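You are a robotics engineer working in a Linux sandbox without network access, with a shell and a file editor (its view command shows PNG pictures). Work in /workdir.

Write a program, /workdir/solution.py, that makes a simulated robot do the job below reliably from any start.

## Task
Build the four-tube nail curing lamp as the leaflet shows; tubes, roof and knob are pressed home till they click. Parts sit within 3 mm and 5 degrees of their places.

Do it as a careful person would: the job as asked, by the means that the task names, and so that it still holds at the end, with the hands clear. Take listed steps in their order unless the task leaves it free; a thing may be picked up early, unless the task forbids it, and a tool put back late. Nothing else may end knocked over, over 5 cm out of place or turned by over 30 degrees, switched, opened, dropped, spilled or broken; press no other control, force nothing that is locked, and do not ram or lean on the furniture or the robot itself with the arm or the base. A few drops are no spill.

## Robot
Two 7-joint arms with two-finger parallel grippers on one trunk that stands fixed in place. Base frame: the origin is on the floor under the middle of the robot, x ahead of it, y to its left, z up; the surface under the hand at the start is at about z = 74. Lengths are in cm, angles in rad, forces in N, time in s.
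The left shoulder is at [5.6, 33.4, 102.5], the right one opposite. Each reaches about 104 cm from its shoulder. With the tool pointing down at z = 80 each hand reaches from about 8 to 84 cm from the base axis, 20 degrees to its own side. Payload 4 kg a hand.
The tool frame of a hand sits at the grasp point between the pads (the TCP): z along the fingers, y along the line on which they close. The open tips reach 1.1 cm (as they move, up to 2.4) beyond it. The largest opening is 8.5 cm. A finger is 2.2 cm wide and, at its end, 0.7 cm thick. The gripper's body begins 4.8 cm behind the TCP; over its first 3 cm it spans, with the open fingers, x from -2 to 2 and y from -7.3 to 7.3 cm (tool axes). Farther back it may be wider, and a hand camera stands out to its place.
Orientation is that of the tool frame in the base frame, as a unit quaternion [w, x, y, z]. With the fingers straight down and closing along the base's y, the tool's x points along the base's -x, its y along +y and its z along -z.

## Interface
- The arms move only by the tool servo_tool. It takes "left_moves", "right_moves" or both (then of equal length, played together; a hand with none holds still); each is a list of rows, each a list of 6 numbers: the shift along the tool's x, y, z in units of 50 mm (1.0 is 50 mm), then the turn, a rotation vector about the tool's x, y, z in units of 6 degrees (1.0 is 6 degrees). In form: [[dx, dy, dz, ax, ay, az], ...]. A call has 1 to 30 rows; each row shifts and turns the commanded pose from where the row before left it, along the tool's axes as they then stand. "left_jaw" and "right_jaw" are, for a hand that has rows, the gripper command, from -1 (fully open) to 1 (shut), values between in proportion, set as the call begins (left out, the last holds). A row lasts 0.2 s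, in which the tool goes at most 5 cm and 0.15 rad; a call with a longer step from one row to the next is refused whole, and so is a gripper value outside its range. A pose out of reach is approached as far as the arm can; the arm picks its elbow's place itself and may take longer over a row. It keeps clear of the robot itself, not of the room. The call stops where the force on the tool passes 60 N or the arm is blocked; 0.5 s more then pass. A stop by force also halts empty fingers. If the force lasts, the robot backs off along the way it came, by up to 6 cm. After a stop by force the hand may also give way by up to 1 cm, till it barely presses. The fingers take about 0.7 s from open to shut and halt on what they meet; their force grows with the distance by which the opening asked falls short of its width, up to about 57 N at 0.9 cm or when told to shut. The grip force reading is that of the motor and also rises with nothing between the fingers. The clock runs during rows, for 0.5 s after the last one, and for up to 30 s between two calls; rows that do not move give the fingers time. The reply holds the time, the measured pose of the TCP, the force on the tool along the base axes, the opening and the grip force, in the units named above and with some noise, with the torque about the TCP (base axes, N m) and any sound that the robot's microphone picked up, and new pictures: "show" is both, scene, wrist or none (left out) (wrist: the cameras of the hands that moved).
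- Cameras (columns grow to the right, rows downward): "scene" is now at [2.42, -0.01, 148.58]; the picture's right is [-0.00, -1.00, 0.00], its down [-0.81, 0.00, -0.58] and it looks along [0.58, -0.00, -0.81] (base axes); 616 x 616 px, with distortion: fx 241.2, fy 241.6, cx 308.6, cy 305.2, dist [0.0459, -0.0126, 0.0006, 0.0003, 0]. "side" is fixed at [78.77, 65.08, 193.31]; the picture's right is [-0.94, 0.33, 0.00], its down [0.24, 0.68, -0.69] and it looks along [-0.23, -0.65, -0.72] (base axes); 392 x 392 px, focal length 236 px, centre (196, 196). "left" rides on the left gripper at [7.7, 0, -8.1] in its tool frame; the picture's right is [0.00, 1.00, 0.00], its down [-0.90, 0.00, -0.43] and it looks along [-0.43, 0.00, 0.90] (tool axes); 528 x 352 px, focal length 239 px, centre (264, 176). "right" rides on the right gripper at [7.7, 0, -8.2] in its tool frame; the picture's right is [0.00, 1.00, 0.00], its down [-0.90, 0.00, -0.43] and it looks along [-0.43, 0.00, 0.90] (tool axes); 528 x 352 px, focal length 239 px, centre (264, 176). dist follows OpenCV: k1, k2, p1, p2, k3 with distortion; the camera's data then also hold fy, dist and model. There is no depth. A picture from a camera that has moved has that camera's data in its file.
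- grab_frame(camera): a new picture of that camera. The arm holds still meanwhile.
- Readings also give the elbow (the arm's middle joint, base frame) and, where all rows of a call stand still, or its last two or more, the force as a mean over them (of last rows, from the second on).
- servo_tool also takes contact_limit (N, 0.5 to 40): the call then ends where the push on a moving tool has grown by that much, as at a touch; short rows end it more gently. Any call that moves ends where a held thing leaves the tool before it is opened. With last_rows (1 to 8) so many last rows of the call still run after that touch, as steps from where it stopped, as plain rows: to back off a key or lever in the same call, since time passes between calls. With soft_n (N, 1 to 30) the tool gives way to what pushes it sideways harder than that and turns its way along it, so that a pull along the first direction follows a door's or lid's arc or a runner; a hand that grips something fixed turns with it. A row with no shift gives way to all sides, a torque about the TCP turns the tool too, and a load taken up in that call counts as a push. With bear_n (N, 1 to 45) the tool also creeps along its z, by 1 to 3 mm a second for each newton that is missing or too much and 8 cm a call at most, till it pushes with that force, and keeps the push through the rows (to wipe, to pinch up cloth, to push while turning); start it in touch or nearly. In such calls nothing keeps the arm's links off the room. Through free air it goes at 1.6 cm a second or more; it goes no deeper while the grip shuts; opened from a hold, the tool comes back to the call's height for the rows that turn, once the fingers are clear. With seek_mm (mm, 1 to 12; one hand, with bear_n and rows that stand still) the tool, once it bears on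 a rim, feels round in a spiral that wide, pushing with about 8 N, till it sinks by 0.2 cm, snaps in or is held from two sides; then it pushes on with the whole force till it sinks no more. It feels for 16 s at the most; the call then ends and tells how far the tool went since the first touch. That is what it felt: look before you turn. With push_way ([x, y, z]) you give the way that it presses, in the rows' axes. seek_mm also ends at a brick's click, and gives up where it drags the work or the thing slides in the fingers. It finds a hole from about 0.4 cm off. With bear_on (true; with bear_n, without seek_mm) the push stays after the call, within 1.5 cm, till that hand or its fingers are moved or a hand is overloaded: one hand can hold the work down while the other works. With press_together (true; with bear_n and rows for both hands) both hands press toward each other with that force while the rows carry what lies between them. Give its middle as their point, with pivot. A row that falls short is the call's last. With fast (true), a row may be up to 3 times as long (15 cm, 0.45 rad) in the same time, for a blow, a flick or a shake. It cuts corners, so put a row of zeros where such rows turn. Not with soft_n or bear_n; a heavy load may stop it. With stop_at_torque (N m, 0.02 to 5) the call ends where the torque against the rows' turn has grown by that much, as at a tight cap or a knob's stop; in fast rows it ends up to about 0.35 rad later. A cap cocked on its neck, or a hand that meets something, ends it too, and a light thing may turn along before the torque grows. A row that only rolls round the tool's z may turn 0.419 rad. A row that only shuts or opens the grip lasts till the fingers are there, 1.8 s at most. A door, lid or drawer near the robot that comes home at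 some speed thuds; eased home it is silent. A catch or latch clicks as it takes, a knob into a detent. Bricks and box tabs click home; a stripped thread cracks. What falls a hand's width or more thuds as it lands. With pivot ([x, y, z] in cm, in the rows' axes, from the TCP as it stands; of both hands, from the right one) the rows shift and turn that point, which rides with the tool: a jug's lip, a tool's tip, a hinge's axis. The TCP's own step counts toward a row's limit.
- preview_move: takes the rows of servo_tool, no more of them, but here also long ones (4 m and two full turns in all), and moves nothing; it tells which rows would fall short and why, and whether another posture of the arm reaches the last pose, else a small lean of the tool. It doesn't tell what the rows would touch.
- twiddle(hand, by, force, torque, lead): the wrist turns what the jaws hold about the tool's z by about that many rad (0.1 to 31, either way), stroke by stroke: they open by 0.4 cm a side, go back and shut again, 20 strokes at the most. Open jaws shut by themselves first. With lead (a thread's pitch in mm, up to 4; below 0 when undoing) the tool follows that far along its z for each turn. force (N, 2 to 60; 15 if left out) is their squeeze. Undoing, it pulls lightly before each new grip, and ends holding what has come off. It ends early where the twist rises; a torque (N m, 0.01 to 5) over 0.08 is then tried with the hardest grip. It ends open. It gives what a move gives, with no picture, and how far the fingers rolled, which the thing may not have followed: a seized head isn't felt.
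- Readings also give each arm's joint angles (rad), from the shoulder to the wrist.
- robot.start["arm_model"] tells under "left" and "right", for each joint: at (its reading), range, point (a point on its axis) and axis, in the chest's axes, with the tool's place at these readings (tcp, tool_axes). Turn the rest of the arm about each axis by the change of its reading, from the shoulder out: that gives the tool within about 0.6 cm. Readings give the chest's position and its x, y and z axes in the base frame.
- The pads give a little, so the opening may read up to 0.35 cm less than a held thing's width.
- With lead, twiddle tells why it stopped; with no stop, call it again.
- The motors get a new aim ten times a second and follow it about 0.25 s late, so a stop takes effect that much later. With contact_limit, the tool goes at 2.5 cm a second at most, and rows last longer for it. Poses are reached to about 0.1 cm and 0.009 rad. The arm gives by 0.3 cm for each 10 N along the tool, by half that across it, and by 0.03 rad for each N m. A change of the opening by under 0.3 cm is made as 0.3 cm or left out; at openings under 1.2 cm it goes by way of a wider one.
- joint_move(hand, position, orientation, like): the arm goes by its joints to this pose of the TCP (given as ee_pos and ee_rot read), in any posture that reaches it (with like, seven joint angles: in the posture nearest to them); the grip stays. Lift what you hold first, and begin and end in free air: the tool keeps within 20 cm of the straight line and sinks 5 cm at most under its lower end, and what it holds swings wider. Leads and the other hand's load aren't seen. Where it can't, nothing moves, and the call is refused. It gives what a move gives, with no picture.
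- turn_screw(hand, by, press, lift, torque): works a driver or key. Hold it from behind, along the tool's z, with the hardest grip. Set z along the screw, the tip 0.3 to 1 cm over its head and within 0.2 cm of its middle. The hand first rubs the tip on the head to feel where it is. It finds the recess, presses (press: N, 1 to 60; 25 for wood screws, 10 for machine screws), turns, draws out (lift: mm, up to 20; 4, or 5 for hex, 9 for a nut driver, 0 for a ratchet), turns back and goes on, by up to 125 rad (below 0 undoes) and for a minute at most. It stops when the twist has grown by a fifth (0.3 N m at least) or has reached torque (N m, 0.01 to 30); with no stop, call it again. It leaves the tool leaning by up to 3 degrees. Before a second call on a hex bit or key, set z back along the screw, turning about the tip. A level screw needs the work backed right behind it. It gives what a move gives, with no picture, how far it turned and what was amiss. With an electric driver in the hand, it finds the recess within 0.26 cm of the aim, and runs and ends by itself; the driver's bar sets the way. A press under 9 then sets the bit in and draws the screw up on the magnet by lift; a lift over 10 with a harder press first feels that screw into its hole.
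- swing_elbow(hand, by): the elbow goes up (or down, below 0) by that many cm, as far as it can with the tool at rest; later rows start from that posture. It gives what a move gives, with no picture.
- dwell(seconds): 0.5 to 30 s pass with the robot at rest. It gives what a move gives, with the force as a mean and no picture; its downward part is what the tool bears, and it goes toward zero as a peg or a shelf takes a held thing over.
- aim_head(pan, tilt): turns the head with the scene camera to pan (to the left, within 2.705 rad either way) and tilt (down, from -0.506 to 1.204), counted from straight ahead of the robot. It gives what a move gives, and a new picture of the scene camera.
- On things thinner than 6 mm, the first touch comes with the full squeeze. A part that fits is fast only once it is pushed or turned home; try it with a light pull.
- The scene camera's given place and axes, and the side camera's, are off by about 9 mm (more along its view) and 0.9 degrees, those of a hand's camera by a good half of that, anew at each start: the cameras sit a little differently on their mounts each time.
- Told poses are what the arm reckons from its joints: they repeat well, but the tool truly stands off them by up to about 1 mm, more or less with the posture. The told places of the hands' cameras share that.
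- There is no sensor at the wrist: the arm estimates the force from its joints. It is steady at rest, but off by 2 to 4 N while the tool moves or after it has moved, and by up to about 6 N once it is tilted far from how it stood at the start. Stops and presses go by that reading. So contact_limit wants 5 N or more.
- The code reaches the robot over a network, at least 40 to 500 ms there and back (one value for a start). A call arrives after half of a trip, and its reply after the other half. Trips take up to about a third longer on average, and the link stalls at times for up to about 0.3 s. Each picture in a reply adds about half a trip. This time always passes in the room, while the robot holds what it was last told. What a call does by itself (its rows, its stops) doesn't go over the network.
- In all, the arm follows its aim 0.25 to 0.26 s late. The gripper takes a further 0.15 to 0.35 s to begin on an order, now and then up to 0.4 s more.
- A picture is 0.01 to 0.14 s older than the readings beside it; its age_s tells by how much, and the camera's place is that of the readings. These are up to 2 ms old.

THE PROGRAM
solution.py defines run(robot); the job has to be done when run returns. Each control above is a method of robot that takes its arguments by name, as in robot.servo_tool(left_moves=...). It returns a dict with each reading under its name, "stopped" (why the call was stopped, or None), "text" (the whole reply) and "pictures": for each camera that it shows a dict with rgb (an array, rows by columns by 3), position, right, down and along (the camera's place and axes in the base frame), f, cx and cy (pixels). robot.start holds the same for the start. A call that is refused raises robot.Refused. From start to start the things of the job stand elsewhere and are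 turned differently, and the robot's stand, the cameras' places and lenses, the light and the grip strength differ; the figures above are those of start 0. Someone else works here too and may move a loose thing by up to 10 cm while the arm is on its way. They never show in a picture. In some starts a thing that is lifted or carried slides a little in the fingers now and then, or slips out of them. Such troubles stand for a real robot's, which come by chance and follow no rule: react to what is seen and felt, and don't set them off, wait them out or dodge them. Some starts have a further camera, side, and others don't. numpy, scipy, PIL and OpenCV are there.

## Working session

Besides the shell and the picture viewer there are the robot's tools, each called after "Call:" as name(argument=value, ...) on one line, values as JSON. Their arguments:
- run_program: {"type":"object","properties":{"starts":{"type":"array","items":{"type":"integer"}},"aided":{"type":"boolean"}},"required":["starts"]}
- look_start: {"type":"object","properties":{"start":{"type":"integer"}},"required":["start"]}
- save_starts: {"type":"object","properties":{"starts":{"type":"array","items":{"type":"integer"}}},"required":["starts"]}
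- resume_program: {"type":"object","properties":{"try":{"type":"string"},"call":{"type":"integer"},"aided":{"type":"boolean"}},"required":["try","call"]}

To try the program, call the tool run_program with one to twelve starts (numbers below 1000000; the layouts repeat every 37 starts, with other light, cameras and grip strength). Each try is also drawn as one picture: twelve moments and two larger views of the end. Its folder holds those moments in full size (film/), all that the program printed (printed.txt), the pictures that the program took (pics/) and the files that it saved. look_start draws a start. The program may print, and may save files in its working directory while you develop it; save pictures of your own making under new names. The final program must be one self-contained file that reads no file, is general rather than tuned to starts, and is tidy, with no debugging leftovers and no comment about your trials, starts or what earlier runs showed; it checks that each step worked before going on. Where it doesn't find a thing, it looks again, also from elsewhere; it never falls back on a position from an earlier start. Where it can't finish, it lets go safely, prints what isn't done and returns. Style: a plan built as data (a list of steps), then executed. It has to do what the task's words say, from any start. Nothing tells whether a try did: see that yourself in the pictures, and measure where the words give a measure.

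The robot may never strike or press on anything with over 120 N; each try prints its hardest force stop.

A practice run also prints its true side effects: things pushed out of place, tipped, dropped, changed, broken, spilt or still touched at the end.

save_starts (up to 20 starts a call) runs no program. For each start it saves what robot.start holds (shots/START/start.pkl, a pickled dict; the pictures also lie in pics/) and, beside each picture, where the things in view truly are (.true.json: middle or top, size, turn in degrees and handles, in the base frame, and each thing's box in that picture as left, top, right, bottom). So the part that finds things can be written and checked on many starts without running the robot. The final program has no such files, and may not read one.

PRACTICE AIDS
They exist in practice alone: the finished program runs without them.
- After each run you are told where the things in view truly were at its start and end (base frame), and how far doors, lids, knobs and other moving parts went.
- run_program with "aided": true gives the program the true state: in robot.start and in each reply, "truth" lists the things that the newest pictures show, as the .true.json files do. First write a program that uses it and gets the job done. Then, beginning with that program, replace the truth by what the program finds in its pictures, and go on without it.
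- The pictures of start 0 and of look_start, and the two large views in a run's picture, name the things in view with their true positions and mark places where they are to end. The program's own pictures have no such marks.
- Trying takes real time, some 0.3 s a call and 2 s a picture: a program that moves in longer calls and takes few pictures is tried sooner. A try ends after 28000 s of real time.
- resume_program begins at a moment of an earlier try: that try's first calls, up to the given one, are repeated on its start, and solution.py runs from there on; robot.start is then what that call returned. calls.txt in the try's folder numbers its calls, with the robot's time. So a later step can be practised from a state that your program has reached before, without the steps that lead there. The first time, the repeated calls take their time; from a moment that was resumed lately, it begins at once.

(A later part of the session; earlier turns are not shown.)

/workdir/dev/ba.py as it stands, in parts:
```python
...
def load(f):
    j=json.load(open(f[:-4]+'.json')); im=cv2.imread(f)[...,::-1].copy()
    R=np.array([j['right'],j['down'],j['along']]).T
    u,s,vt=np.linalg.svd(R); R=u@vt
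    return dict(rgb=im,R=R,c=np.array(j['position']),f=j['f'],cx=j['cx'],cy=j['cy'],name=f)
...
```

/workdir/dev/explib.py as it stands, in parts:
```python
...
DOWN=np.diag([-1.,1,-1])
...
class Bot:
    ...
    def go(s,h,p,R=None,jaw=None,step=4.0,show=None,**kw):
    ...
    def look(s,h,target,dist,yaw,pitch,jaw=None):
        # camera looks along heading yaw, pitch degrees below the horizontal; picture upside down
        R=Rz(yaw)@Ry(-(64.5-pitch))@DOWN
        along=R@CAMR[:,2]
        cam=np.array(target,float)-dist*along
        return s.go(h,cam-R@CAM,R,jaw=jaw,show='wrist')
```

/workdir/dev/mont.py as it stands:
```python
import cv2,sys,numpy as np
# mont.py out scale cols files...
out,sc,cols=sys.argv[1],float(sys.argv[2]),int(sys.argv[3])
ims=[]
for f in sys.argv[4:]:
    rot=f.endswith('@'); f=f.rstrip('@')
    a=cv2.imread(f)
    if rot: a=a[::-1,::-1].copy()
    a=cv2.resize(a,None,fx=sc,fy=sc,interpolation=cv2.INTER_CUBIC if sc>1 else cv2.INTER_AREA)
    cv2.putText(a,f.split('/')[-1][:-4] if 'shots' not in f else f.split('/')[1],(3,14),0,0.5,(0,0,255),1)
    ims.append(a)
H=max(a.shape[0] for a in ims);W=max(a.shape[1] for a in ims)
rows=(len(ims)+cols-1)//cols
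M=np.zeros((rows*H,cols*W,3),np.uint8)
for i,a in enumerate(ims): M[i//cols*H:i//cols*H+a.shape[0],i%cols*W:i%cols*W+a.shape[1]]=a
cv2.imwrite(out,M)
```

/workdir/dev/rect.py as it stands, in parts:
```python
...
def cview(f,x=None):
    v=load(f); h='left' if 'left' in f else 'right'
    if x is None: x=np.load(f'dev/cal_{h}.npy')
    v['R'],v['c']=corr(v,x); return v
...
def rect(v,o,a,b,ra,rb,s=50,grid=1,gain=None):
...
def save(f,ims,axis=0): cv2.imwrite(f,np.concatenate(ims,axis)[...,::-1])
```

View /workdir/pics/a.png

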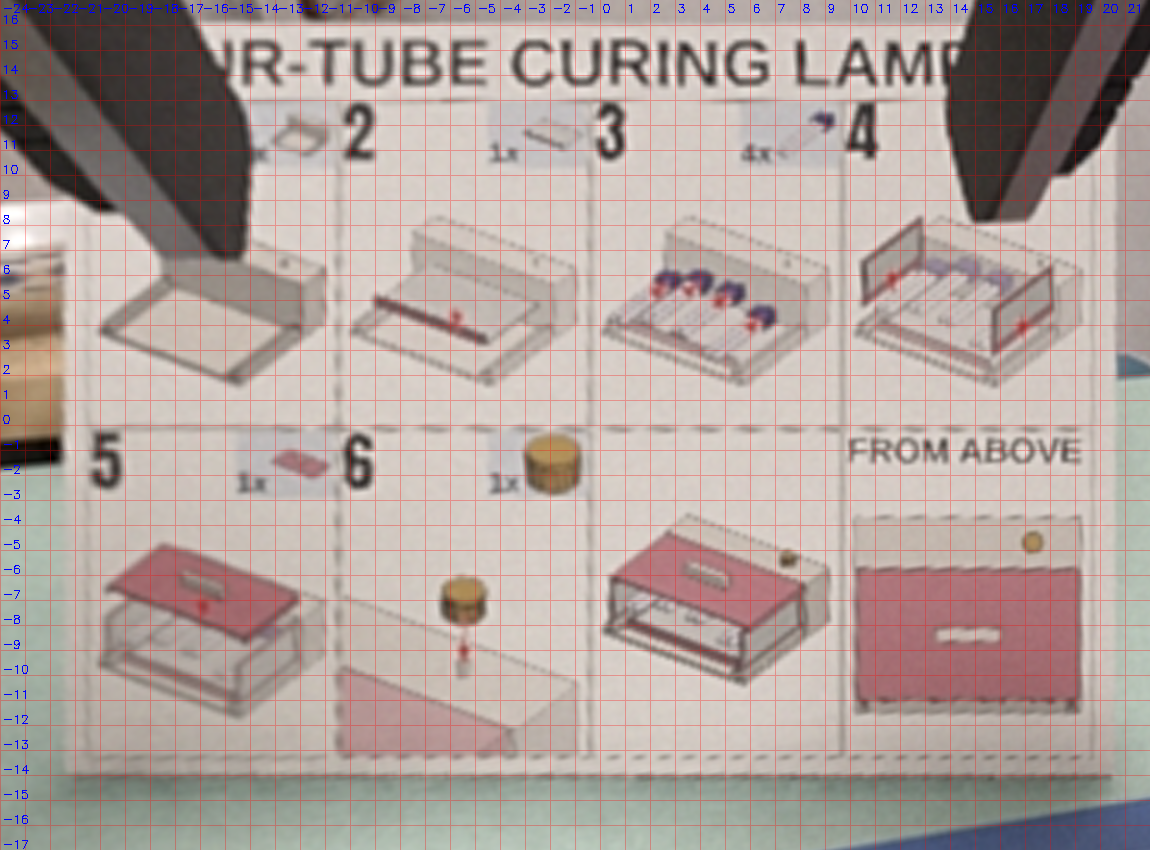

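```bash
cd /workdir; cat dev/explib.py > solution.py; cat >> solution.py <<'E'
def run(robot):
    b=Bot(robot)
    b.go('left',[40,50,110])
    c=np.array([81.937,1.905,86.553]);a=np.array([-0.2026,-0.9793,0]);up=np.array([0.4886,-0.1011,0.8666])
    b.look('right',c,26,-11.7,30)
    for u,w in ((-5.5,4.5),(4.5,4.5),(14.5,4.5),(14.5,-7.5),(4.5,-7.5),(-15.5,-8.5)):
        for k in (0,1):
            b.look('right',c+(u+.4*k)*a+(w+1.0+.3*k)*up,13.6,-11.7,30)
    b.look('right',c,26,-11.7,30)
    b.go('right',[50,2,95],DOWN)
    for j in (-1,-0.5,0,0.25,0.5,0.75,0.9,1):
        b.last=robot.servo_tool(right_moves=[[0]*6]*4,right_jaw=j)
        b.go('right',[46,2,82],DOWN)
        robot.grab_frame(camera='right')
    b.last=robot.servo_tool(right_moves=[[0]*6]*4,right_jaw=1)
    r=b.go('right',[46,2,75],DOWN,contact_limit=6,step=0.5); print(r['text'])
    r=robot.dwell(seconds=1); print(r['text'])
    b.last=r
    b.go('right',[46,2,90],DOWN)
    r=robot.grab_frame(camera='right'); print(r.keys(), r['text'])
    r=robot.preview_move(right_moves=[[0,0,0,0,0,30]]); print(r)
    r=robot.preview_move(right_moves=[[0,0,0,0,0,-30]]); print(r)
E
```

```text
(no output)
```

Call:
run_program(starts=[2], aided=true)

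```text
start 2: the program ran to its end; ended at 58 s after 47 calls; force stops 0; side effects: none; picture: runs/006_start2/film.png
truly, at the start (base frame, cm): tube lamp body middle [50.0, 2.0, 79.1], turned -90.0 degrees; mirror pan middle [43.8, -28.9, 76.3], turned -85.0 degrees; mirror side wall middle [61.0, 36.0, 78.6], turned -90.0 degrees; mirror side wall middle [66.0, 36.0, 78.6], turned -90.0 degrees; plug-in lamp tube middle [48.7, 42.0, 75.8], turned -90.0 degrees; plug-in lamp tube middle [48.7, 36.5, 75.8], turned -90.0 degrees; plug-in lamp tube middle [48.7, 31.0, 75.8], turned -90.0 degrees; plug-in lamp tube middle [48.7, 25.5, 75.8], turned -90.0 degrees; lamp roof middle [58.3, -27.8, 76.2], turned -85.0 degrees; timer knob middle [63.5, 22.5, 75.6], turned -90.0 degrees; lamp tube board middle [53.5, 31.5, 75.2], turned -90.0 degrees; lamp cover board middle [51.2, -28.3, 74.7], turned -85.0 degrees
truly, at the end (base frame, cm): tube lamp body middle [50.0, 2.0, 79.1], turned -90.0 degrees; mirror pan middle [43.8, -28.9, 76.3], turned -85.0 degrees; mirror side wall middle [61.0, 36.0, 78.6], turned -90.0 degrees; mirror side wall middle [66.0, 36.0, 78.6], turned -90.0 degrees; plug-in lamp tube middle [48.7, 42.0, 75.8], turned -90.0 degrees; plug-in lamp tube middle [48.7, 36.5, 75.8], turned -90.0 degrees; plug-in lamp tube middle [48.7, 31.0, 75.8], turned -90.0 degrees; plug-in lamp tube middle [48.7, 25.5, 75.8], turned -90.0 degrees; lamp roof middle [58.3, -27.8, 76.2], turned -85.0 degrees; timer knob middle [63.5, 22.5, 75.6], turned -90.0 degrees; lamp tube board middle [53.5, 31.5, 75.2], turned -90.0 degrees; lamp cover board middle [51.2, -28.3, 74.7], turned -85.0 degrees; tube lamp leaflet middle [84.6,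 1.8, 87.3], turned -102.0 degrees
': 'lamp cover board', 'centre': [51.2, -28.3, 74.7], 'size': [27.0, 29.0, 1.5], 'yaw': -85.0, 'tilt': 0, 'foot_top_z': [74.0, 75.5]}, {'name': 'tube lamp leaflet', 'centre': [84.6, 1.8, 87.3], 'size': [42.0, 19.3, 26.5], 'yaw': -102.0, 'tilt': 0, 'foot_top_z': [74.0, 100.5]}], 'pictures': {}}
{'stopped': None, 'text': 'right hand would fall short: row 1 (row 1: joint 6, 7 at its end (1 is at the shoulder); short by 0.1 cm and 1.606 rad; another posture of the arm reaches the last pose)', 'right hand would fall short': 'row 1 (row 1: joint 6, 7 at its end (1 is at the shoulder); short by 0.1 cm and 1.606 rad; another posture of the arm reaches the last pose)', 'truth': [{'name': 'tube lamp body', 'centre': [50.0, 2.0, 79.1], 'size': [24.4, 21.0, 10.2], 'yaw': -90.0, 'tilt': 0, 'foot_top_z': [74.0, 84.2]}, {'name': 'mirror pan', 'centre': [43.8, -28.9, 76.3], 'size': [19.0, 13.4, 1.6], 'yaw': -85.0, 'tilt': 0, 'foot_top_z': [75.5, 77.1]}, {'name': 'mirror side wall', 'centre': [61.0, 36.0, 78.6], 'size': [14.5, 0.4, 7.7], 'yaw': -90.0, 'tilt': 0, 'foot_top_z': [74.8, 82.5]}, {'name': 'mirror side wall', 'centre': [66.0, 36.0, 78.6], 'size': [14.5, 0.4, 7.7], 'yaw': -90.0, 'tilt': 0, 'foot_top_z': [74.8, 82.5]}, {'name': 'plug-in lamp tube', 'centre': [48.7, 42.0, 75.8], 'size': [3.2, 2.0, 15.5], 'yaw': -90.0, 'tilt': 90, 'foot_top_z': [74.8, 76.8]}, {'name': 'plug-in lamp tube', 'centre': [48.7, 36.5, 75.8], 'size': [3.2, 2.0, 15.5], 'yaw': -90.0, 'tilt': 90, 'foot_top_z': [74.8, 76.8]}, {'name': 'plug-in lamp tube', 'centre': [48.7, 31.0, 75.8], 'size': [3.2, 2.0, 15.5], 'yaw': -90.0, 'tilt': 90, 'foot_top_z': [74.8, 76.8]}, {'name': 'plug-in lamp tube', 'centre': [48.7, 25.5, 75.8], 'size': [3.2, 2.0, 15.5], 'yaw': -90.0, 'tilt': 90, 'foot_top_z':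 [74.8, 76.8]}, {'name': 'lamp roof', 'centre': [58.3, -27.8, 76.2], 'size': [23.8, 13.9, 2.8], 'yaw': -85.0, 'tilt': 0, 'foot_top_z': [74.8, 77.6]}, {'name': 'timer knob', 'centre': [63.5, 22.5, 75.6], 'size': [2.2, 2.2, 1.6], 'yaw': -90.0, 'tilt': 0, 'foot_top_z': [74.8, 76.4]}, {'name': 'lamp tube board', 'centre': [53.5, 31.5, 75.2], 'size': [28.0, 29.0, 2.4], 'yaw': -90.0, 'tilt': 0, 'foot_top_z': [74.0, 76.4]}, {'name': 'lamp cover board', 'centre': [51.2, -28.3, 74.7], 'size': [27.0, 29.0, 1.5], 'yaw': -85.0, 'tilt': 0, 'foot_top_z': [74.0, 75.5]}, {'name': 'tube lamp leaflet', 'centre': [84.6, 1.8, 87.3], 'size': [42.0, 19.3, 26.5], 'yaw': -102.0, 'tilt': 0, 'foot_top_z': [74.0, 100.5]}], 'pictures': {}}
```

```bash
cd /workdir; cut -c1-260 runs/006_start2/printed.txt | grep -v -E 'joint angles|elbow|chest|^left_' | tail -42; ls runs/006_start2/pics | grep png | tr '\n' ' '; python3 - <<'E'
import sys; sys.path.insert(0,'dev')
from rect import *
c,n,a,b=np.load('dev/leafplane.npy')
F=sorted(glob.glob('runs/006_start2/pics/*right.png'))[2:14]
U=((-5.5,4.5),(4.5,4.5),(14.5,4.5),(14.5,-7.5),(4.5,-7.5),(-15.5,-8.5))
ims=[]
for k,(u,w) in enumerate(U):
    A=[rect(cview(f),c,a,b,(u-5.2,u+5.2),(w-4.2,w+4.2),s=75,grid=100).astype(float) for f in F[2*k:2*k+2]]
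    m=A[0]; m=np.clip(m*235/np.percentile(m,95),0,255).astype(np.uint8); ims.append(m[:630,:780])
save('pics/a.png',[np.concatenate(ims[i:i+2],1) for i in (0,2,4)])
E
```

```text
right t 10.5 at [82.98 -3.38 96.06] err [ 0.03 -0.07 -0.01] 0.33 F [-0.6, -0.3, 1.0] gap 8.53
right t 12.1 at [ 80.82 -12.68  95.88] err [-0.04  0.    0.07] 0.22 F [-0.2, 0.2, -0.9] gap 8.53
right t 13.0 at [ 81.01 -13.08  96.04] err [ 0.08  0.02 -0.03] 0.22 F [-0.8, -0.5, -0.3] gap 8.53
right t 14.5 at [ 74.92 -11.55  85.46] err [-0.08 -0.08  0.05] 0.3 F [-0.8, 0.2, 0.4] gap 8.53
right t 15.5 at [ 75.08 -11.79  85.64] err [ 0.02  0.1  -0.03] 0.29 F [-0.4, 0.8, 0.5] gap 8.53
right t 16.8 at [76.97 -1.76 85.37] err [-0.06 -0.09 -0.04] 0.31 F [-1.0, -0.4, 1.9] gap 8.53
right t 17.8 at [77.17 -2.02 85.71] err [0.08 0.08 0.04] 0.27 F [-0.8, -0.1, 1.3] gap 8.53
right t 19.9 at [79.16 10.68 84.87] err [-1.43 -7.33  0.32] 0.32 F [-1.2, 0.6, -0.1] gap 8.53
right t 21.2 at [79.15 10.89 84.88] err [-1.5  -6.7   0.07] 0.6 F [-2.0, 0.9, 0.0] gap 8.53
right t 24.1 at [70.6   4.26 97.18] err [ 0.    0.01 -0.08] 0.27 F [-1.3, 1.1, 1.0] gap 8.53
right t 26.0 at [49.95  2.06 95.11] err [-0.05  0.06  0.11] 0.41 F [-0.7, -0.4, 0.8] gap 8.53
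right t 29.6 at [45.87  2.1  82.08] err [-0.13  0.1   0.08] 0.36 F [-0.5, -0.5, 0.9] gap 8.53
right t 32.5 at [46.02  2.08 82.08] err [0.02 0.08 0.08] 0.47 F [-0.3, -0.1, 0.4] gap 6.45
right t 35.5 at [46.04  1.91 81.94] err [ 0.04 -0.09 -0.06] 0.34 F [-1.5, 0.2, 0.5] gap 4.25
right t 38.4 at [46.07  2.   81.96] err [ 0.07  0.   -0.04] 0.28 F [-0.8, 0.4, -0.2] gap 3.25
right t 41.1 at [45.94  2.08 81.93] err [-0.06  0.08 -0.07] 0.41 F [-0.4, 0.0, -0.2] gap 2.12
right t 44.0 at [45.99  1.94 82.03] err [-0.01 -0.06  0.03] 0.26 F [-0.2, 0.0, -0.6] gap 1.05
right t 46.8 at [46.01  2.07 81.96] err [ 0.01  0.07 -0.04] 0.47 F [-0.1, -0.6, -0.2] gap 0.45
right t 49.7 at [46.03  1.99 82.09] err [ 0.03 -0.01  0.09] 0.41 F [0.6, -0.1, -0.3] gap 0.0
STOP stopped in row 12 (right hand): the force on the tool changed by as much as was asked; the commanded pose now lies on the row's line, as far along as the tool got
right t 54.3 at [46.04  1.97 77.51] err [ 0.04 -0.03  2.51] 0.26 F [-0.6, -0.5, 0.6] gap 0.0
t: 54.3
right_ee_pos: [46.04, 1.97, 77.51]
right_ee_rot: [0.0, 0.002, 1.0, 0.001]
right_ft_force: [-0.6, -0.5, 0.6]
right_wrist_torque: [0.07, -0.14, -0.07]
right_finger_gap: 0.0
right_gripper_force: 34.5
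right joints allow a turn about the tool's z of: [6.283, -1.396]
stopped in row 12 (right hand): the force on the tool changed by as much as was asked; the commanded pose now lies on the row's line, as far along as the tool got
t: 55.9
right_ee_pos: [46.05, 1.99, 77.51]
right_ee_rot: [0.0, 0.002, 1.0, 0.001]
right_ft_force: [-0.5, -0.4, 0.3]
right_mean force: [-0.51, -0.43, 0.37]
right_wrist_torque: [0.07, -0.15, -0.07]
right_finger_gap: 0.0
right_gripper_force: 34.6
right t 57.4 at [45.91  2.03 89.97] err [-0.09  0.03 -0.03] 0.26 F [-0.2, -0.3, 0.4] gap 0.0
dict_keys(['stopped', 'text', 'taken', 'truth', 'pictures']) taken
{'stopped': None, 'text': 'every row is in reach', 'every row is in reach': '', 'truth': [{'name': 'tube lamp body', 'centre': [50.0, 2.0, 79.1], 'size': [24.4, 21.0, 10.2], 'yaw': -90.0, 'tilt': 0, 'foot_top_z': [74.0, 84.2]}, {'name': 'mirror pan', 'centre':
{'stopped': None, 'text': 'right hand would fall short: row 1 (row 1: joint 6, 7 at its end (1 is at the shoulder); short by 0.1 cm and 1.606 rad; another posture of the arm reaches the last pose)', 'right hand would fall short': 'row 1 (row 1: joint 6, 7 at i
000_left.png 000_right.png 000_scene.png 000_side.png 002_right.png 004_right.png 005_right.png 006_right.png 007_right.png 009_right.png 010_right.png 011_right.png 012_right.png 013_right.png 015_right.png 016_right.png 017_right.png 018_right.png 024_right.png 027_right.png 031_right.png 034_right.png 038_right.png 041_right.png 045_right.png 048_right.png 055_right.png 
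```

View /workdir/pics/a.png

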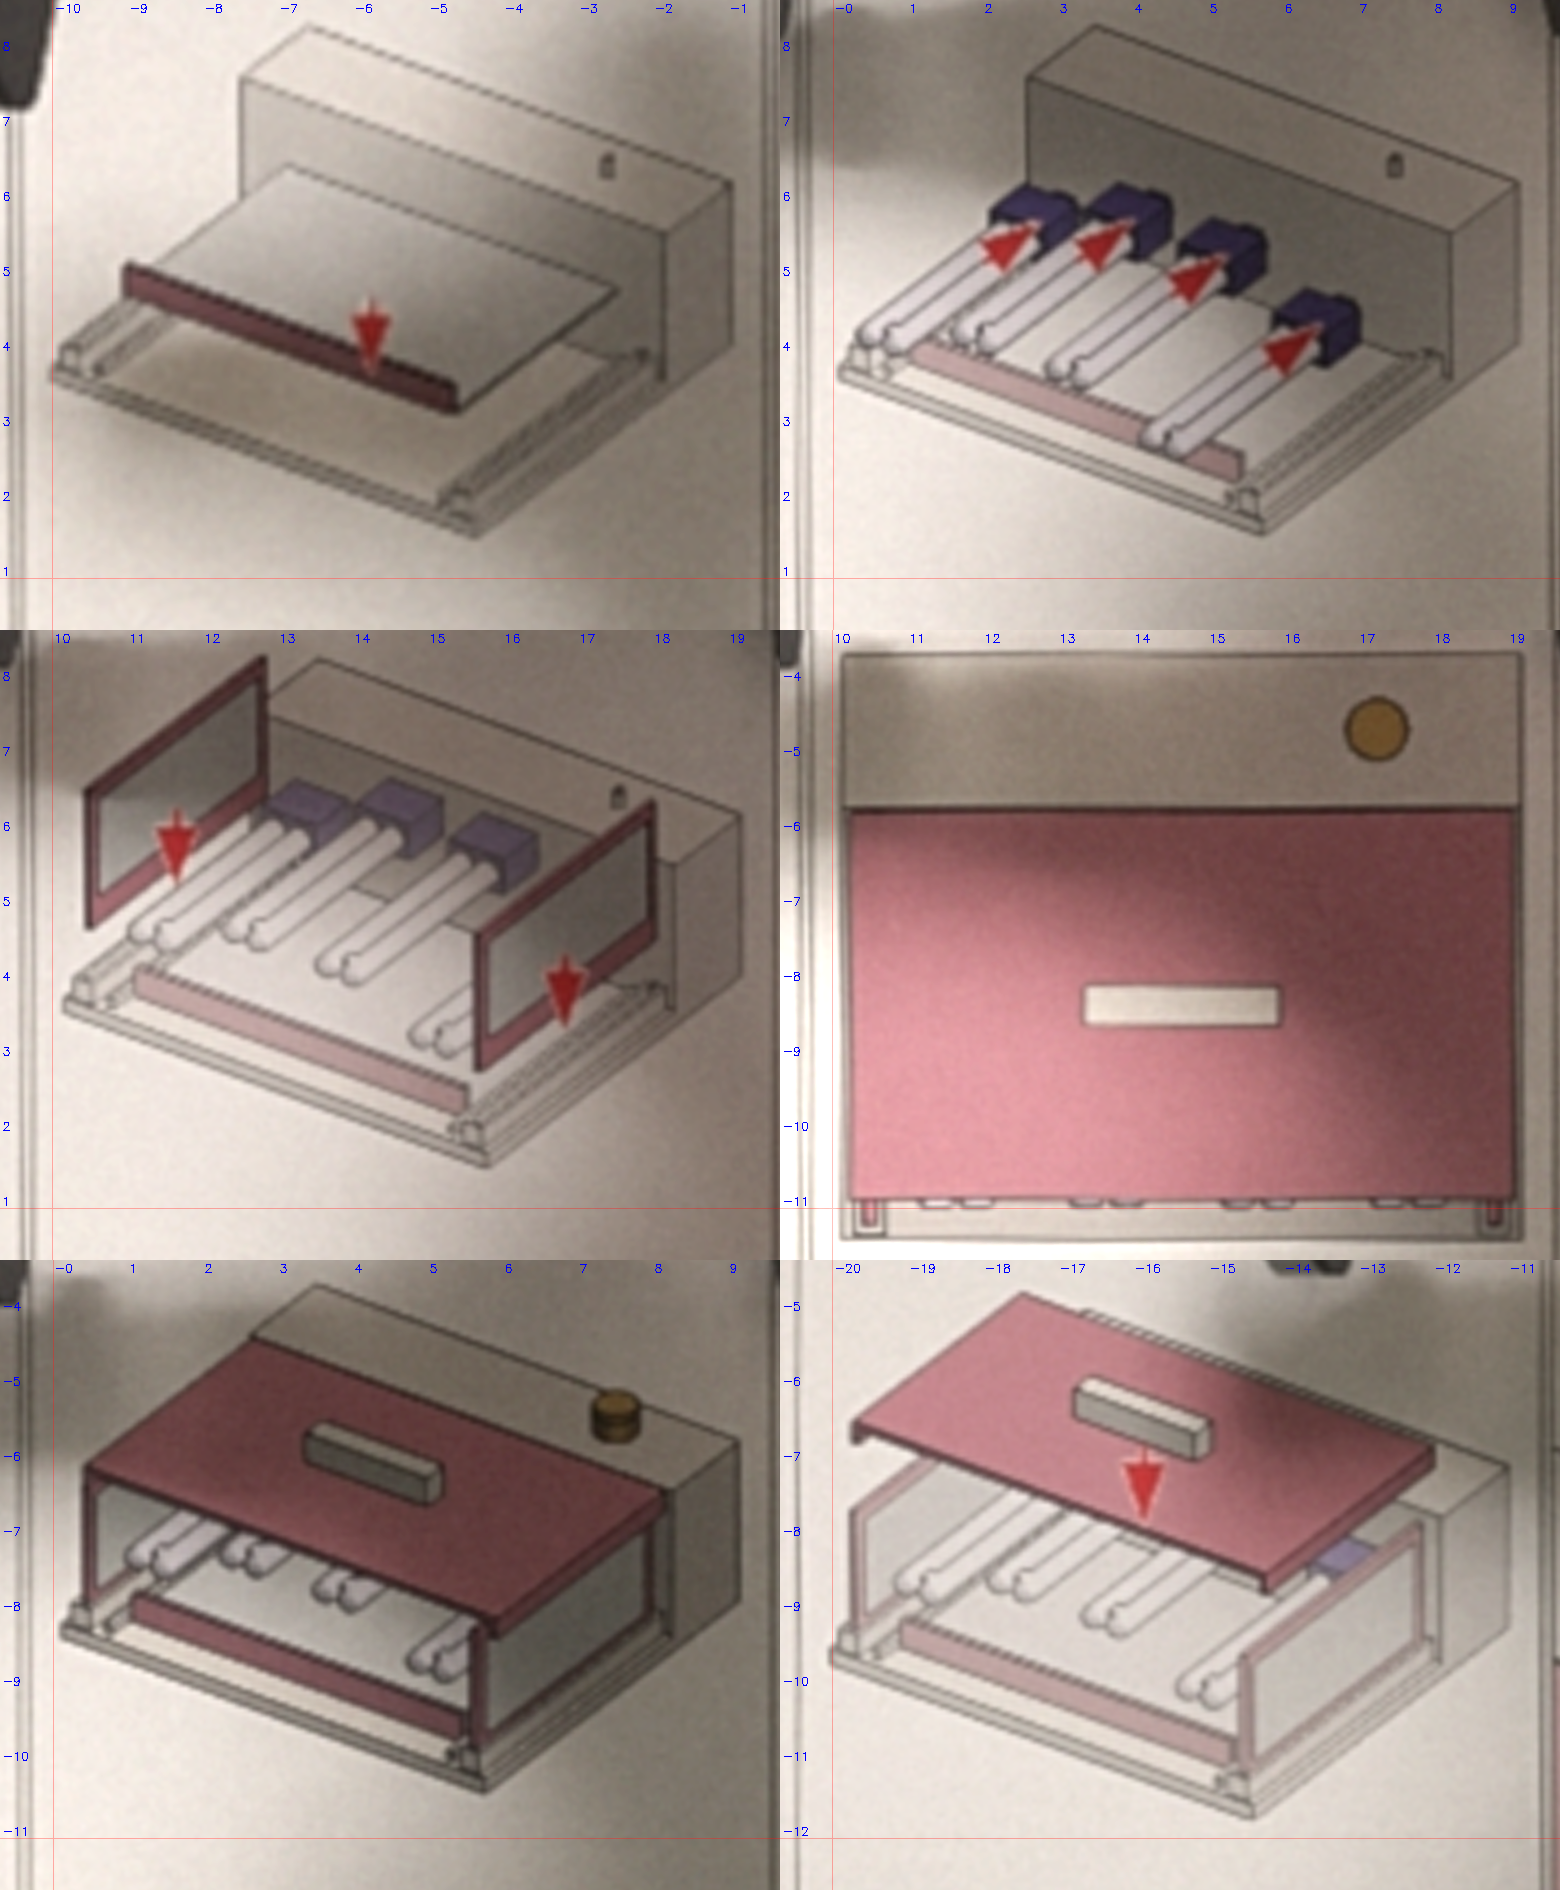

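```bash
cd /workdir; python3 - <<'E'
import sys; sys.path.insert(0,'dev')
from rect import *
P='runs/005_start2/pics/%03d_%s.png'
A=[rect(cview(P%(i,h)),(48.7,25.5,z),(1,0,0),(0,1,0),(-9,9),(-2.2,2.2),s=45) for i,h,z in ((52,'left',76.8),(52,'left',75.8),(6,'right',76.8),(6,'right',75.8),(49,'left',76.8),(49,'left',75.8),(51,'left',76.8),(51,'left',75.8))]
A=[np.concatenate(A[i:i+2],1) for i in (0,2,4,6)]
# side view of tube
B=rect(cview(P%(51,'left')),(48.7,25.5-1.6,75.8),(1,0,0),(0,0,1),(-9,9),(-2.2,2.2),s=45)
C=rect(cview(P%(51,'left')),(48.7,25.5-.6,75.8),(1,0,0),(0,0,1),(-9,9),(-2.2,2.2),s=45)
save('pics/a.png',A+[np.concatenate([B,C],1)])
F=sorted(glob.glob('runs/006_start2/pics/*right.png'))[-9:-1]
import os
os.system('python3 dev/mont.py pics/b.png 1 3 '+' '.join(F))
E
```

```text
(no output)
```

View /workdir/pics/a.png

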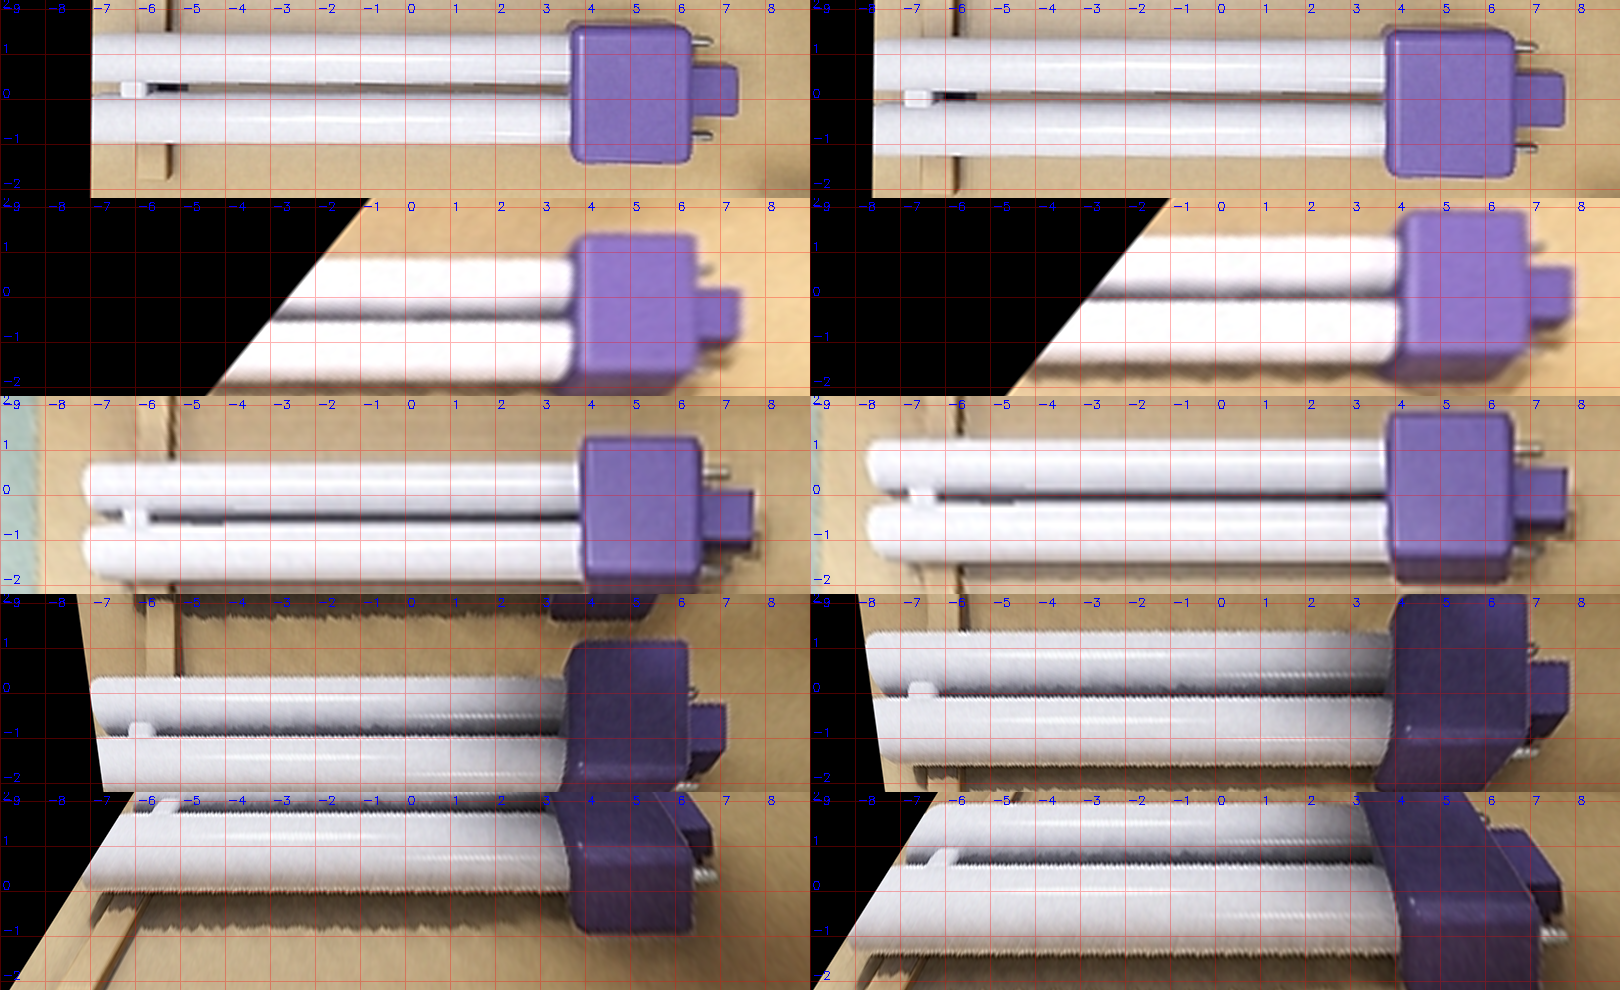

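View /workdir/pics/b.png

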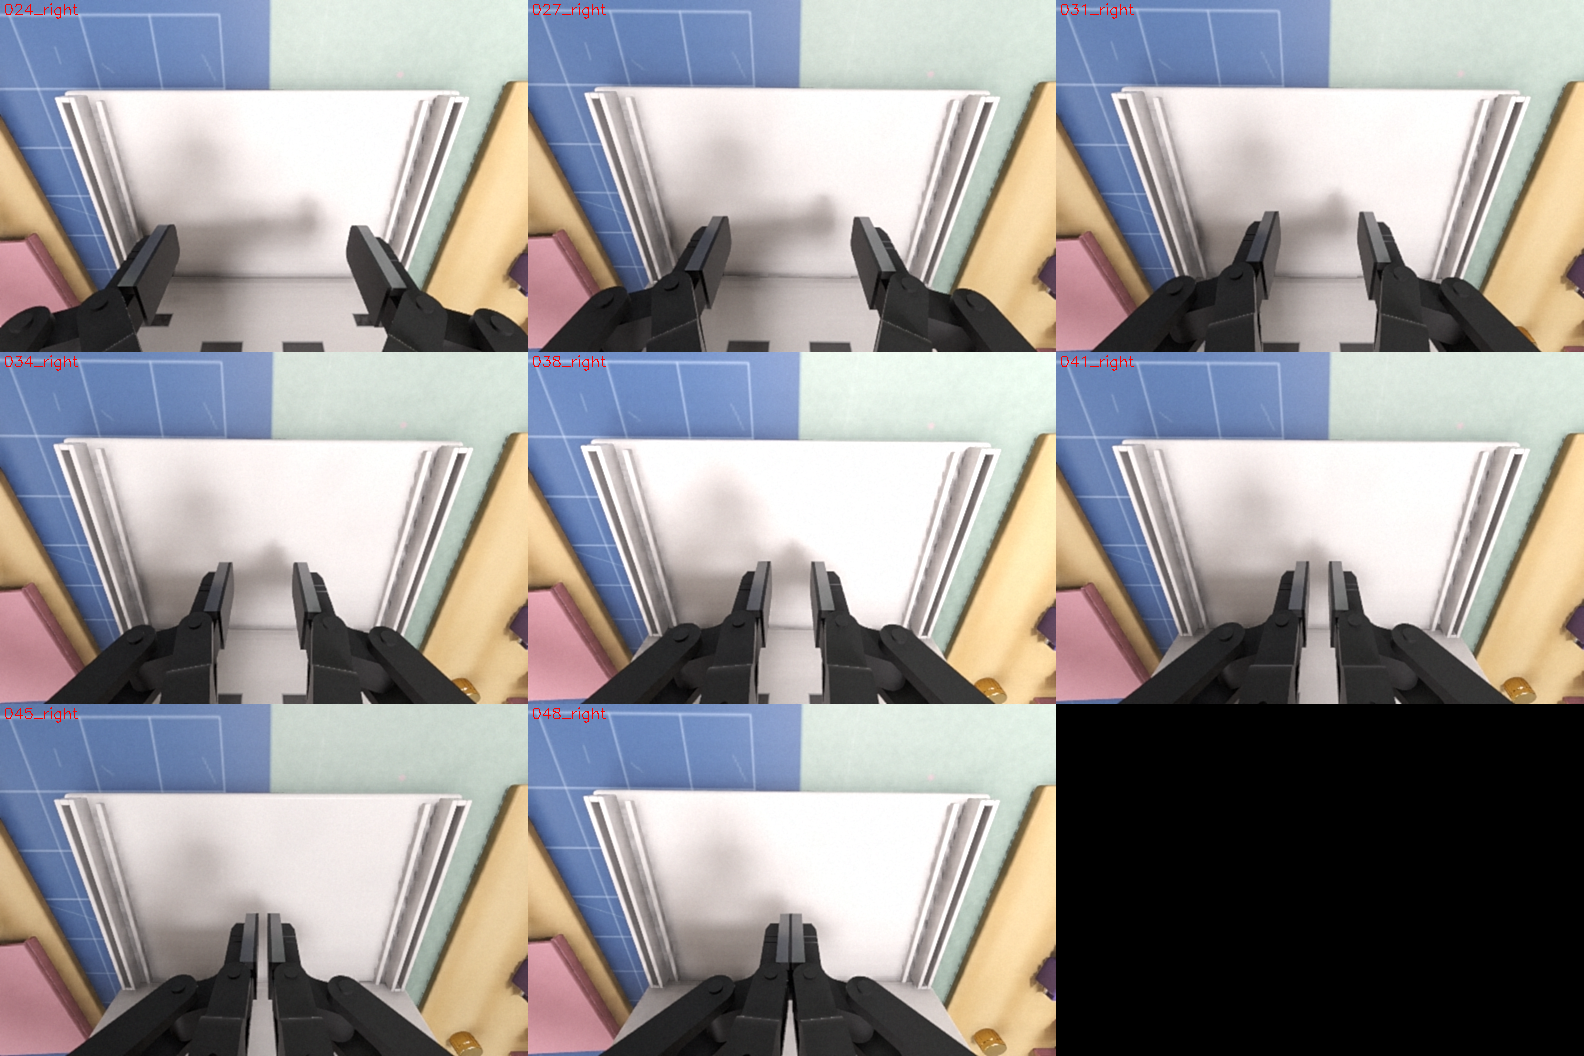

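```bash
cd /workdir; cat > dev/explib.py <<'E'
import numpy as np, cv2, time
from scipy.spatial.transform import Rotation as Rot
def quat2R(q): return Rot.from_quat([q[1],q[2],q[3],q[0]]).as_matrix()
def R2quat(R):
    q=Rot.from_matrix(R).as_quat(); return [float(q[3]),float(q[0]),float(q[1]),float(q[2])]
def Rz(a): return Rot.from_euler('z',a,degrees=True).as_matrix()
def Ry(a): return Rot.from_euler('y',a,degrees=True).as_matrix()
def Rx(a): return Rot.from_euler('x',a,degrees=True).as_matrix()
DOWN=np.diag([-1.,1,-1])
CAM=np.array([7.7,0,-8.1])
CAMR=np.array([[0,1,0],[-0.903,0,-0.43],[-0.43,0,0.903]]).T
def ori(yaw,lean=0): return Rz(yaw)@Ry(-lean)@DOWN
def jw(gap): return float(np.clip(1-2*gap/8.53,-1,1))
class Bot:
    def __init__(s,robot):
        s.r=robot; s.last=robot.start; s.cmd={h:s.pose(h) for h in('left','right')}; s.n=0
    def pose(s,h): return np.array(s.last[h+'_ee_pos'],float),quat2R(s.last[h+'_ee_rot'])
    def rows(s,p0,R0,p1,R1,step=4.0,astep=0.13):
        rv=Rot.from_matrix(R0.T@R1).as_rotvec()
        n=int(max(1,np.ceil(np.linalg.norm(p1-p0)/step),np.ceil(np.linalg.norm(rv)/astep)))
        out=[];R=R0
        for i in range(n):
            d=R.T@((p1-p0)/n)
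            out.append([*(d/5.0),*(rv/n/np.radians(6))]); R=R@Rot.from_rotvec(rv/n).as_matrix()
        return [[float(x) for x in r] for r in out]
    def say(s,h,tag=''):
        p1,R1=s.pose(h); p,R=s.cmd[h]; L=s.last
        extra=[l for l in L['text'].split('\n') if not l.startswith(('t:','left_','right_','chest','left joints','right joints'))]
        print(s.n,tag,h[0],L['t'],p1,'e',np.round(p1-p,2),np.round(np.degrees(Rot.from_matrix(R1@R.T).as_rotvec()),1),'F',L[h+'_ft_force'],'T',L[h+'_wrist_torque'],'g',L[h+'_finger_gap'],L[h+'_gripper_force'],'q',np.round(L[h+'_joint angles'],1).tolist(),*extra)
    def truth(s,*names):
        r=s.r.grab_frame(camera='scene'); s.n+=1
        for t in r['truth']:
            if any(n in t['name'] for n in names): print('    ',t['name'],t['centre'],t['yaw'],t['tilt'],t['foot_top_z'])
    def go(s,h,p=None,R=None,jaw=None,step=4.0,show=None,hold=0,tag='',**kw):
        p0,R0=s.cmd[h]
        if R is None: R=R0
        if p is None: p=p0
        p=np.array(p,float)
        rows=s.rows(p0,R0,p,R,step)+[[0.]*6]*hold
        s.cmd[h]=(p,R)
        while rows:
            a={h+'_moves':rows[:30]}; rows=rows[30:]
            if jaw is not None: a[h+'_jaw']=jaw
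            if show and not rows: a['show']=show
            s.last=s.r.servo_tool(**a,**kw); s.n+=1
            if s.last['stopped']: break
        s.say(h,tag)
        if s.last['stopped']:
            d=p-p0; m=s.pose(h)[0]
            s.cmd[h]=(p0+d*((m-p0)@d)/(d@d),R) if 'line' in s.last['stopped'] else s.pose(h)
        return s.last
    def by(s,h,d,**kw): return s.go(h,s.cmd[h][0]+np.array(d,float),**kw)
    def jaw(s,h,gap,**kw): return s.go(h,jaw=jw(gap),hold=3,**kw)
    def look(s,h,target,dist,yaw,pitch,jaw=None):
        R=Rz(yaw)@Ry(-(64.5-pitch))@DOWN
        along=R@CAMR[:,2]
        cam=np.array(target,float)-dist*along
        return s.go(h,cam-R@CAM,R,jaw=jaw,show='wrist')
E
cat dev/explib.py > solution.py; cat >> solution.py <<'E'
def run(robot):
    b=Bot(robot)
    b.go('left',[45,35,100])
    for i in range(3): b.go('left',tag='zero')
    for i in range(4): b.by('left',[0.05,0,0],tag='.05')
    for i in range(4): b.by('left',[0,0.2,0],tag='.2')
    for i in range(2): b.by('left',[0,0,-1],tag='1',hold=4)
    for i in range(2): b.by('left',[0,0,-1],tag='1 slow',step=.1)
    # pan
    Y=Rz(-85)@[0,1,0]
    lip=np.array([43.8,-28.9,0])-6.5*Y
    g=lip+[0,0,75.5+0.4+2.35]
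    b.go('right',g+[0,0,12],ori(5-90),jaw=jw(3),show='wrist')
    b.go('right',g+[0,0,3],show='wrist')
    b.go('right',g,step=1)
    b.jaw('right',0,show='wrist')
    b.by('right',[0,0,10],step=2,show='wrist')
    b.truth('pan')
    t=np.array([50-8.3-.5,2,75.2+0.4+2.35])
    b.go('right',t+[0,0,10],ori(-90),show='wrist')
    b.go('right',t+[0,0,1],step=2,show='wrist')
    b.truth('pan')
    b.go('right',t+[0,0,-.5],step=.2,contact_limit=6,show='wrist')
    b.by('right',[0,0,.1])
    b.by('right',[1,0,0],step=.15,contact_limit=6,show='wrist')
    b.truth('pan','body')
    b.jaw('right',2)
    b.by('right',[0,0,10],show='wrist')
    b.truth('pan','body')
    b.go('right',[45,-25,100],ori(0))
    # tube
    g=np.array([48.7+5.0,25.5,75.8])
    R=ori(0,20); off=-1.5*R[:,2]
    b.go('left',g+off+[0,0,10],R,jaw=jw(4.3),show='wrist')
    b.go('left',g+off+[0,0,2.5],show='wrist')
    b.go('left',g+off,step=.5,contact_limit=8)
    b.jaw('left',0,show='wrist')
    b.by('left',[0,0,10],step=2,show='wrist')
    b.truth('tube')
    t=np.array([55-1.55,2+8.1,79.15])
    b.go('left',t+off+[-3,0,6],show='wrist')
    b.go('left',t+off+[-2,0,0],show='wrist')
    b.go('left',t+off+[-1.4,0,0],show='wrist')
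    for i in range(10):
        b.by('left',[.2,0,0],hold=2)
    b.go('left',show='both')
    b.truth('tube','body')
E
```

```text
(no output)
```

Call:
run_program(starts=[2], aided=true)

```text
start 2: the program ran to its end; ended at 70 s after 54 calls; force stops 0; side effects: ul tube3 is still touched; picture: runs/007_start2/film.png
truly, at the start (base frame, cm): tube lamp body middle [50.0, 2.0, 79.1], turned -90.0 degrees; mirror pan middle [43.8, -28.9, 76.3], turned -85.0 degrees; mirror side wall middle [61.0, 36.0, 78.6], turned -90.0 degrees; mirror side wall middle [66.0, 36.0, 78.6], turned -90.0 degrees; plug-in lamp tube middle [48.7, 42.0, 75.8], turned -90.0 degrees; plug-in lamp tube middle [48.7, 36.5, 75.8], turned -90.0 degrees; plug-in lamp tube middle [48.7, 31.0, 75.8], turned -90.0 degrees; plug-in lamp tube middle [48.7, 25.5, 75.8], turned -90.0 degrees; lamp roof middle [58.3, -27.8, 76.2], turned -85.0 degrees; timer knob middle [63.5, 22.5, 75.6], turned -90.0 degrees; lamp tube board middle [53.5, 31.5, 75.2], turned -90.0 degrees; lamp cover board middle [51.2, -28.3, 74.7], turned -85.0 degrees
truly, at the end (base frame, cm): tube lamp body middle [50.2, 2.1, 79.1], turned -91.0 degrees; mirror pan middle [48.4, 2.1, 75.9], turned -91.0 degrees; mirror side wall middle [61.0, 36.0, 78.6], turned -90.0 degrees; mirror side wall middle [66.0, 36.0, 78.6], turned -90.0 degrees; plug-in lamp tube middle [48.7, 42.0, 75.8], turned -90.0 degrees; plug-in lamp tube middle [48.7, 36.5, 75.8], turned -90.0 degrees; plug-in lamp tube middle [48.7, 31.0, 75.8], turned -90.0 degrees; plug-in lamp tube middle [48.6, 10.1, 79.2], turned -90.0 degrees; lamp roof middle [58.3, -27.8, 76.2], turned -85.0 degrees; timer knob middle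 [63.5, 22.5, 75.6], turned -90.0 degrees; lamp tube board middle [53.5, 31.5, 75.2], turned -90.0 degrees; lamp cover board middle [51.2, -28.3, 74.7], turned -85.0 degrees; tube lamp leaflet middle [84.6, 1.8, 87.3], turned -102.0 degrees; purple towel middle [53.4, -56.7, 76.2], its own corners [[53.4, -49.2, 74.3], [41.9, -58.8, 74.9], [63.4, -63.3, 74.3], [50.9, -49.5, 79.7]], 29% lying open; exhaust screen middle [54.0, 29.0, 41.7], turned -90.0 degrees
  0.  ] [ 0.  -0.  -0.1] F [-1.5, -0.5, 3.3] T [0.15, 0.08, 0.23] g 3.2 43.3 q [2.9, -1.1, 1.8, 2.0, 1.6, 1.2, 1.3]
42  l 56.8 [51.49 10.05 80.54] e [-0.05 -0.05 -0.02] [ 0.  -0.  -0.1] F [-1.6, 0.1, 2.2] T [0.04, -0.23, 0.13] g 3.2 42.8 q [2.9, -1.1, 1.8, 2.0, 1.6, 1.2, 1.4]
43  l 58.1 [51.68 10.1  80.56] e [-0.06  0.    0.  ] [ 0.  -0.  -0.1] F [-1.9, 0.4, 1.1] T [-0.11, -0.18, 0.16] g 3.2 42.6 q [2.9, -1.1, 1.8, 2.0, 1.6, 1.2, 1.4]
44  l 59.4 [51.76 10.06 80.6 ] e [-0.18 -0.04  0.04] [ 0.   0.1 -0.1] F [-5.6, 1.8, 2.7] T [-0.19, -0.27, 0.07] g 3.2 42.9 q [2.9, -1.1, 1.8, 2.0, 1.6, 1.2, 1.4]
45  l 60.6 [52.16 10.06 80.75] e [ 0.02 -0.04  0.19] [ 0.  -0.3 -0.1] F [-2.1, 0.0, 3.8] T [-0.09, -0.24, 0.15] g 3.2 42.9 q [2.9, -1.1, 1.8, 2.0, 1.6, 1.2, 1.4]
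46  l 61.8 [52.26 10.06 80.73] e [-0.08 -0.04  0.17] [ 0.  -0.3 -0.1] F [-3.8, 0.5, 4.7] T [0.04, -0.43, 0.06] g 3.2 43.0 q [2.9, -1.1, 1.8, 2.0, 1.6, 1.2, 1.4]
47  l 63.0 [52.39 10.1  80.73] e [-0.15  0.    0.17] [ 0.  -0.1 -0.2] F [-6.4, 1.9, 5.7] T [0.03, -0.37, 0.09] g 3.2 43.0 q [2.9, -1.1, 1.8, 1.9, 1.6, 1.2, 1.4]
48  l 64.3 [52.71 10.12 80.74] e [-0.03  0.02  0.18] [ 0.  -0.2  0. ] F [-4.0, 1.5, 4.6] T [-0.06, -0.58, 0.07] g 3.2 42.6 q [2.9, -1.1, 1.8, 1.9, 1.6, 1.2, 1.4]
49  l 65.5 [52.79 10.09 80.75] e [-0.15 -0.01  0.19] [ 0.  -0.1 -0.1] F [-7.2, 1.7, 5.7] T [-0.15, -0.44, 0.04] g 3.2 43.4 q [2.9, -1.1, 1.8, 1.9, 1.6, 1.2, 1.4]
50  l 66.7 [52.8  10.09 80.76] e [-0.34 -0.01  0.2 ] [ 0.1  0.1 -0.1] F [-10.1, 2.9, 6.3] T [-0.11, -0.41, 0.07] g 3.2 42.8 q [2.9, -1.1, 1.8, 1.9, 1.6, 1.2, 1.4]
51  l 68.0 [52.93 10.07 80.76] e [-0.41 -0.03  0.2 ] [ 0.   0.2 -0.2] F [-12.0, 3.7, 7.0] T [-0.25, -0.18, 0.2] g 3.2 43.0 q [2.9, -1.1, 1.8, 1.9, 1.6, 1.2, 1.4]
52  l 69.2 [53.09 10.1  80.74] e [-0.45  0.    0.18] [ 0.   0.2 -0.2] F [-11.6, 4.2, 7.7] T [-0.32, -0.09, 0.04] g 3.2 43.2 q [2.9, -1.1, 1.8, 1.9, 1.6, 1.2, 1.4]
53  l 70.0 [53.09 10.1  80.74] e [-0.45  0.    0.18] [ 0.   0.2 -0.2] F [-11.5, 4.1, 7.6] T [-0.32, -0.09, 0.07] g 3.2 42.7 q [2.9, -1.1, 1.8, 1.9, 1.6, 1.2, 1.4]
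     tube lamp body [50.2, 2.1, 79.1] -91.0 0 [74.0, 84.2]
     plug-in lamp tube [48.7, 42.0, 75.8] -90.0 90 [74.8, 76.8]
     plug-in lamp tube [48.7, 36.5, 75.8] -90.0 90 [74.8, 76.8]
     plug-in lamp tube [48.7, 31.0, 75.8] -90.0 90 [74.8, 76.8]
     plug-in lamp tube [48.6, 10.1, 79.2] -90.0 90 [78.2, 80.2]
     lamp tube board [53.5, 31.5, 75.2] -90.0 0 [74.0, 76.4]
     tube lamp leaflet [84.6, 1.8, 87.3] -102.0 0 [74.0, 100.5]
```

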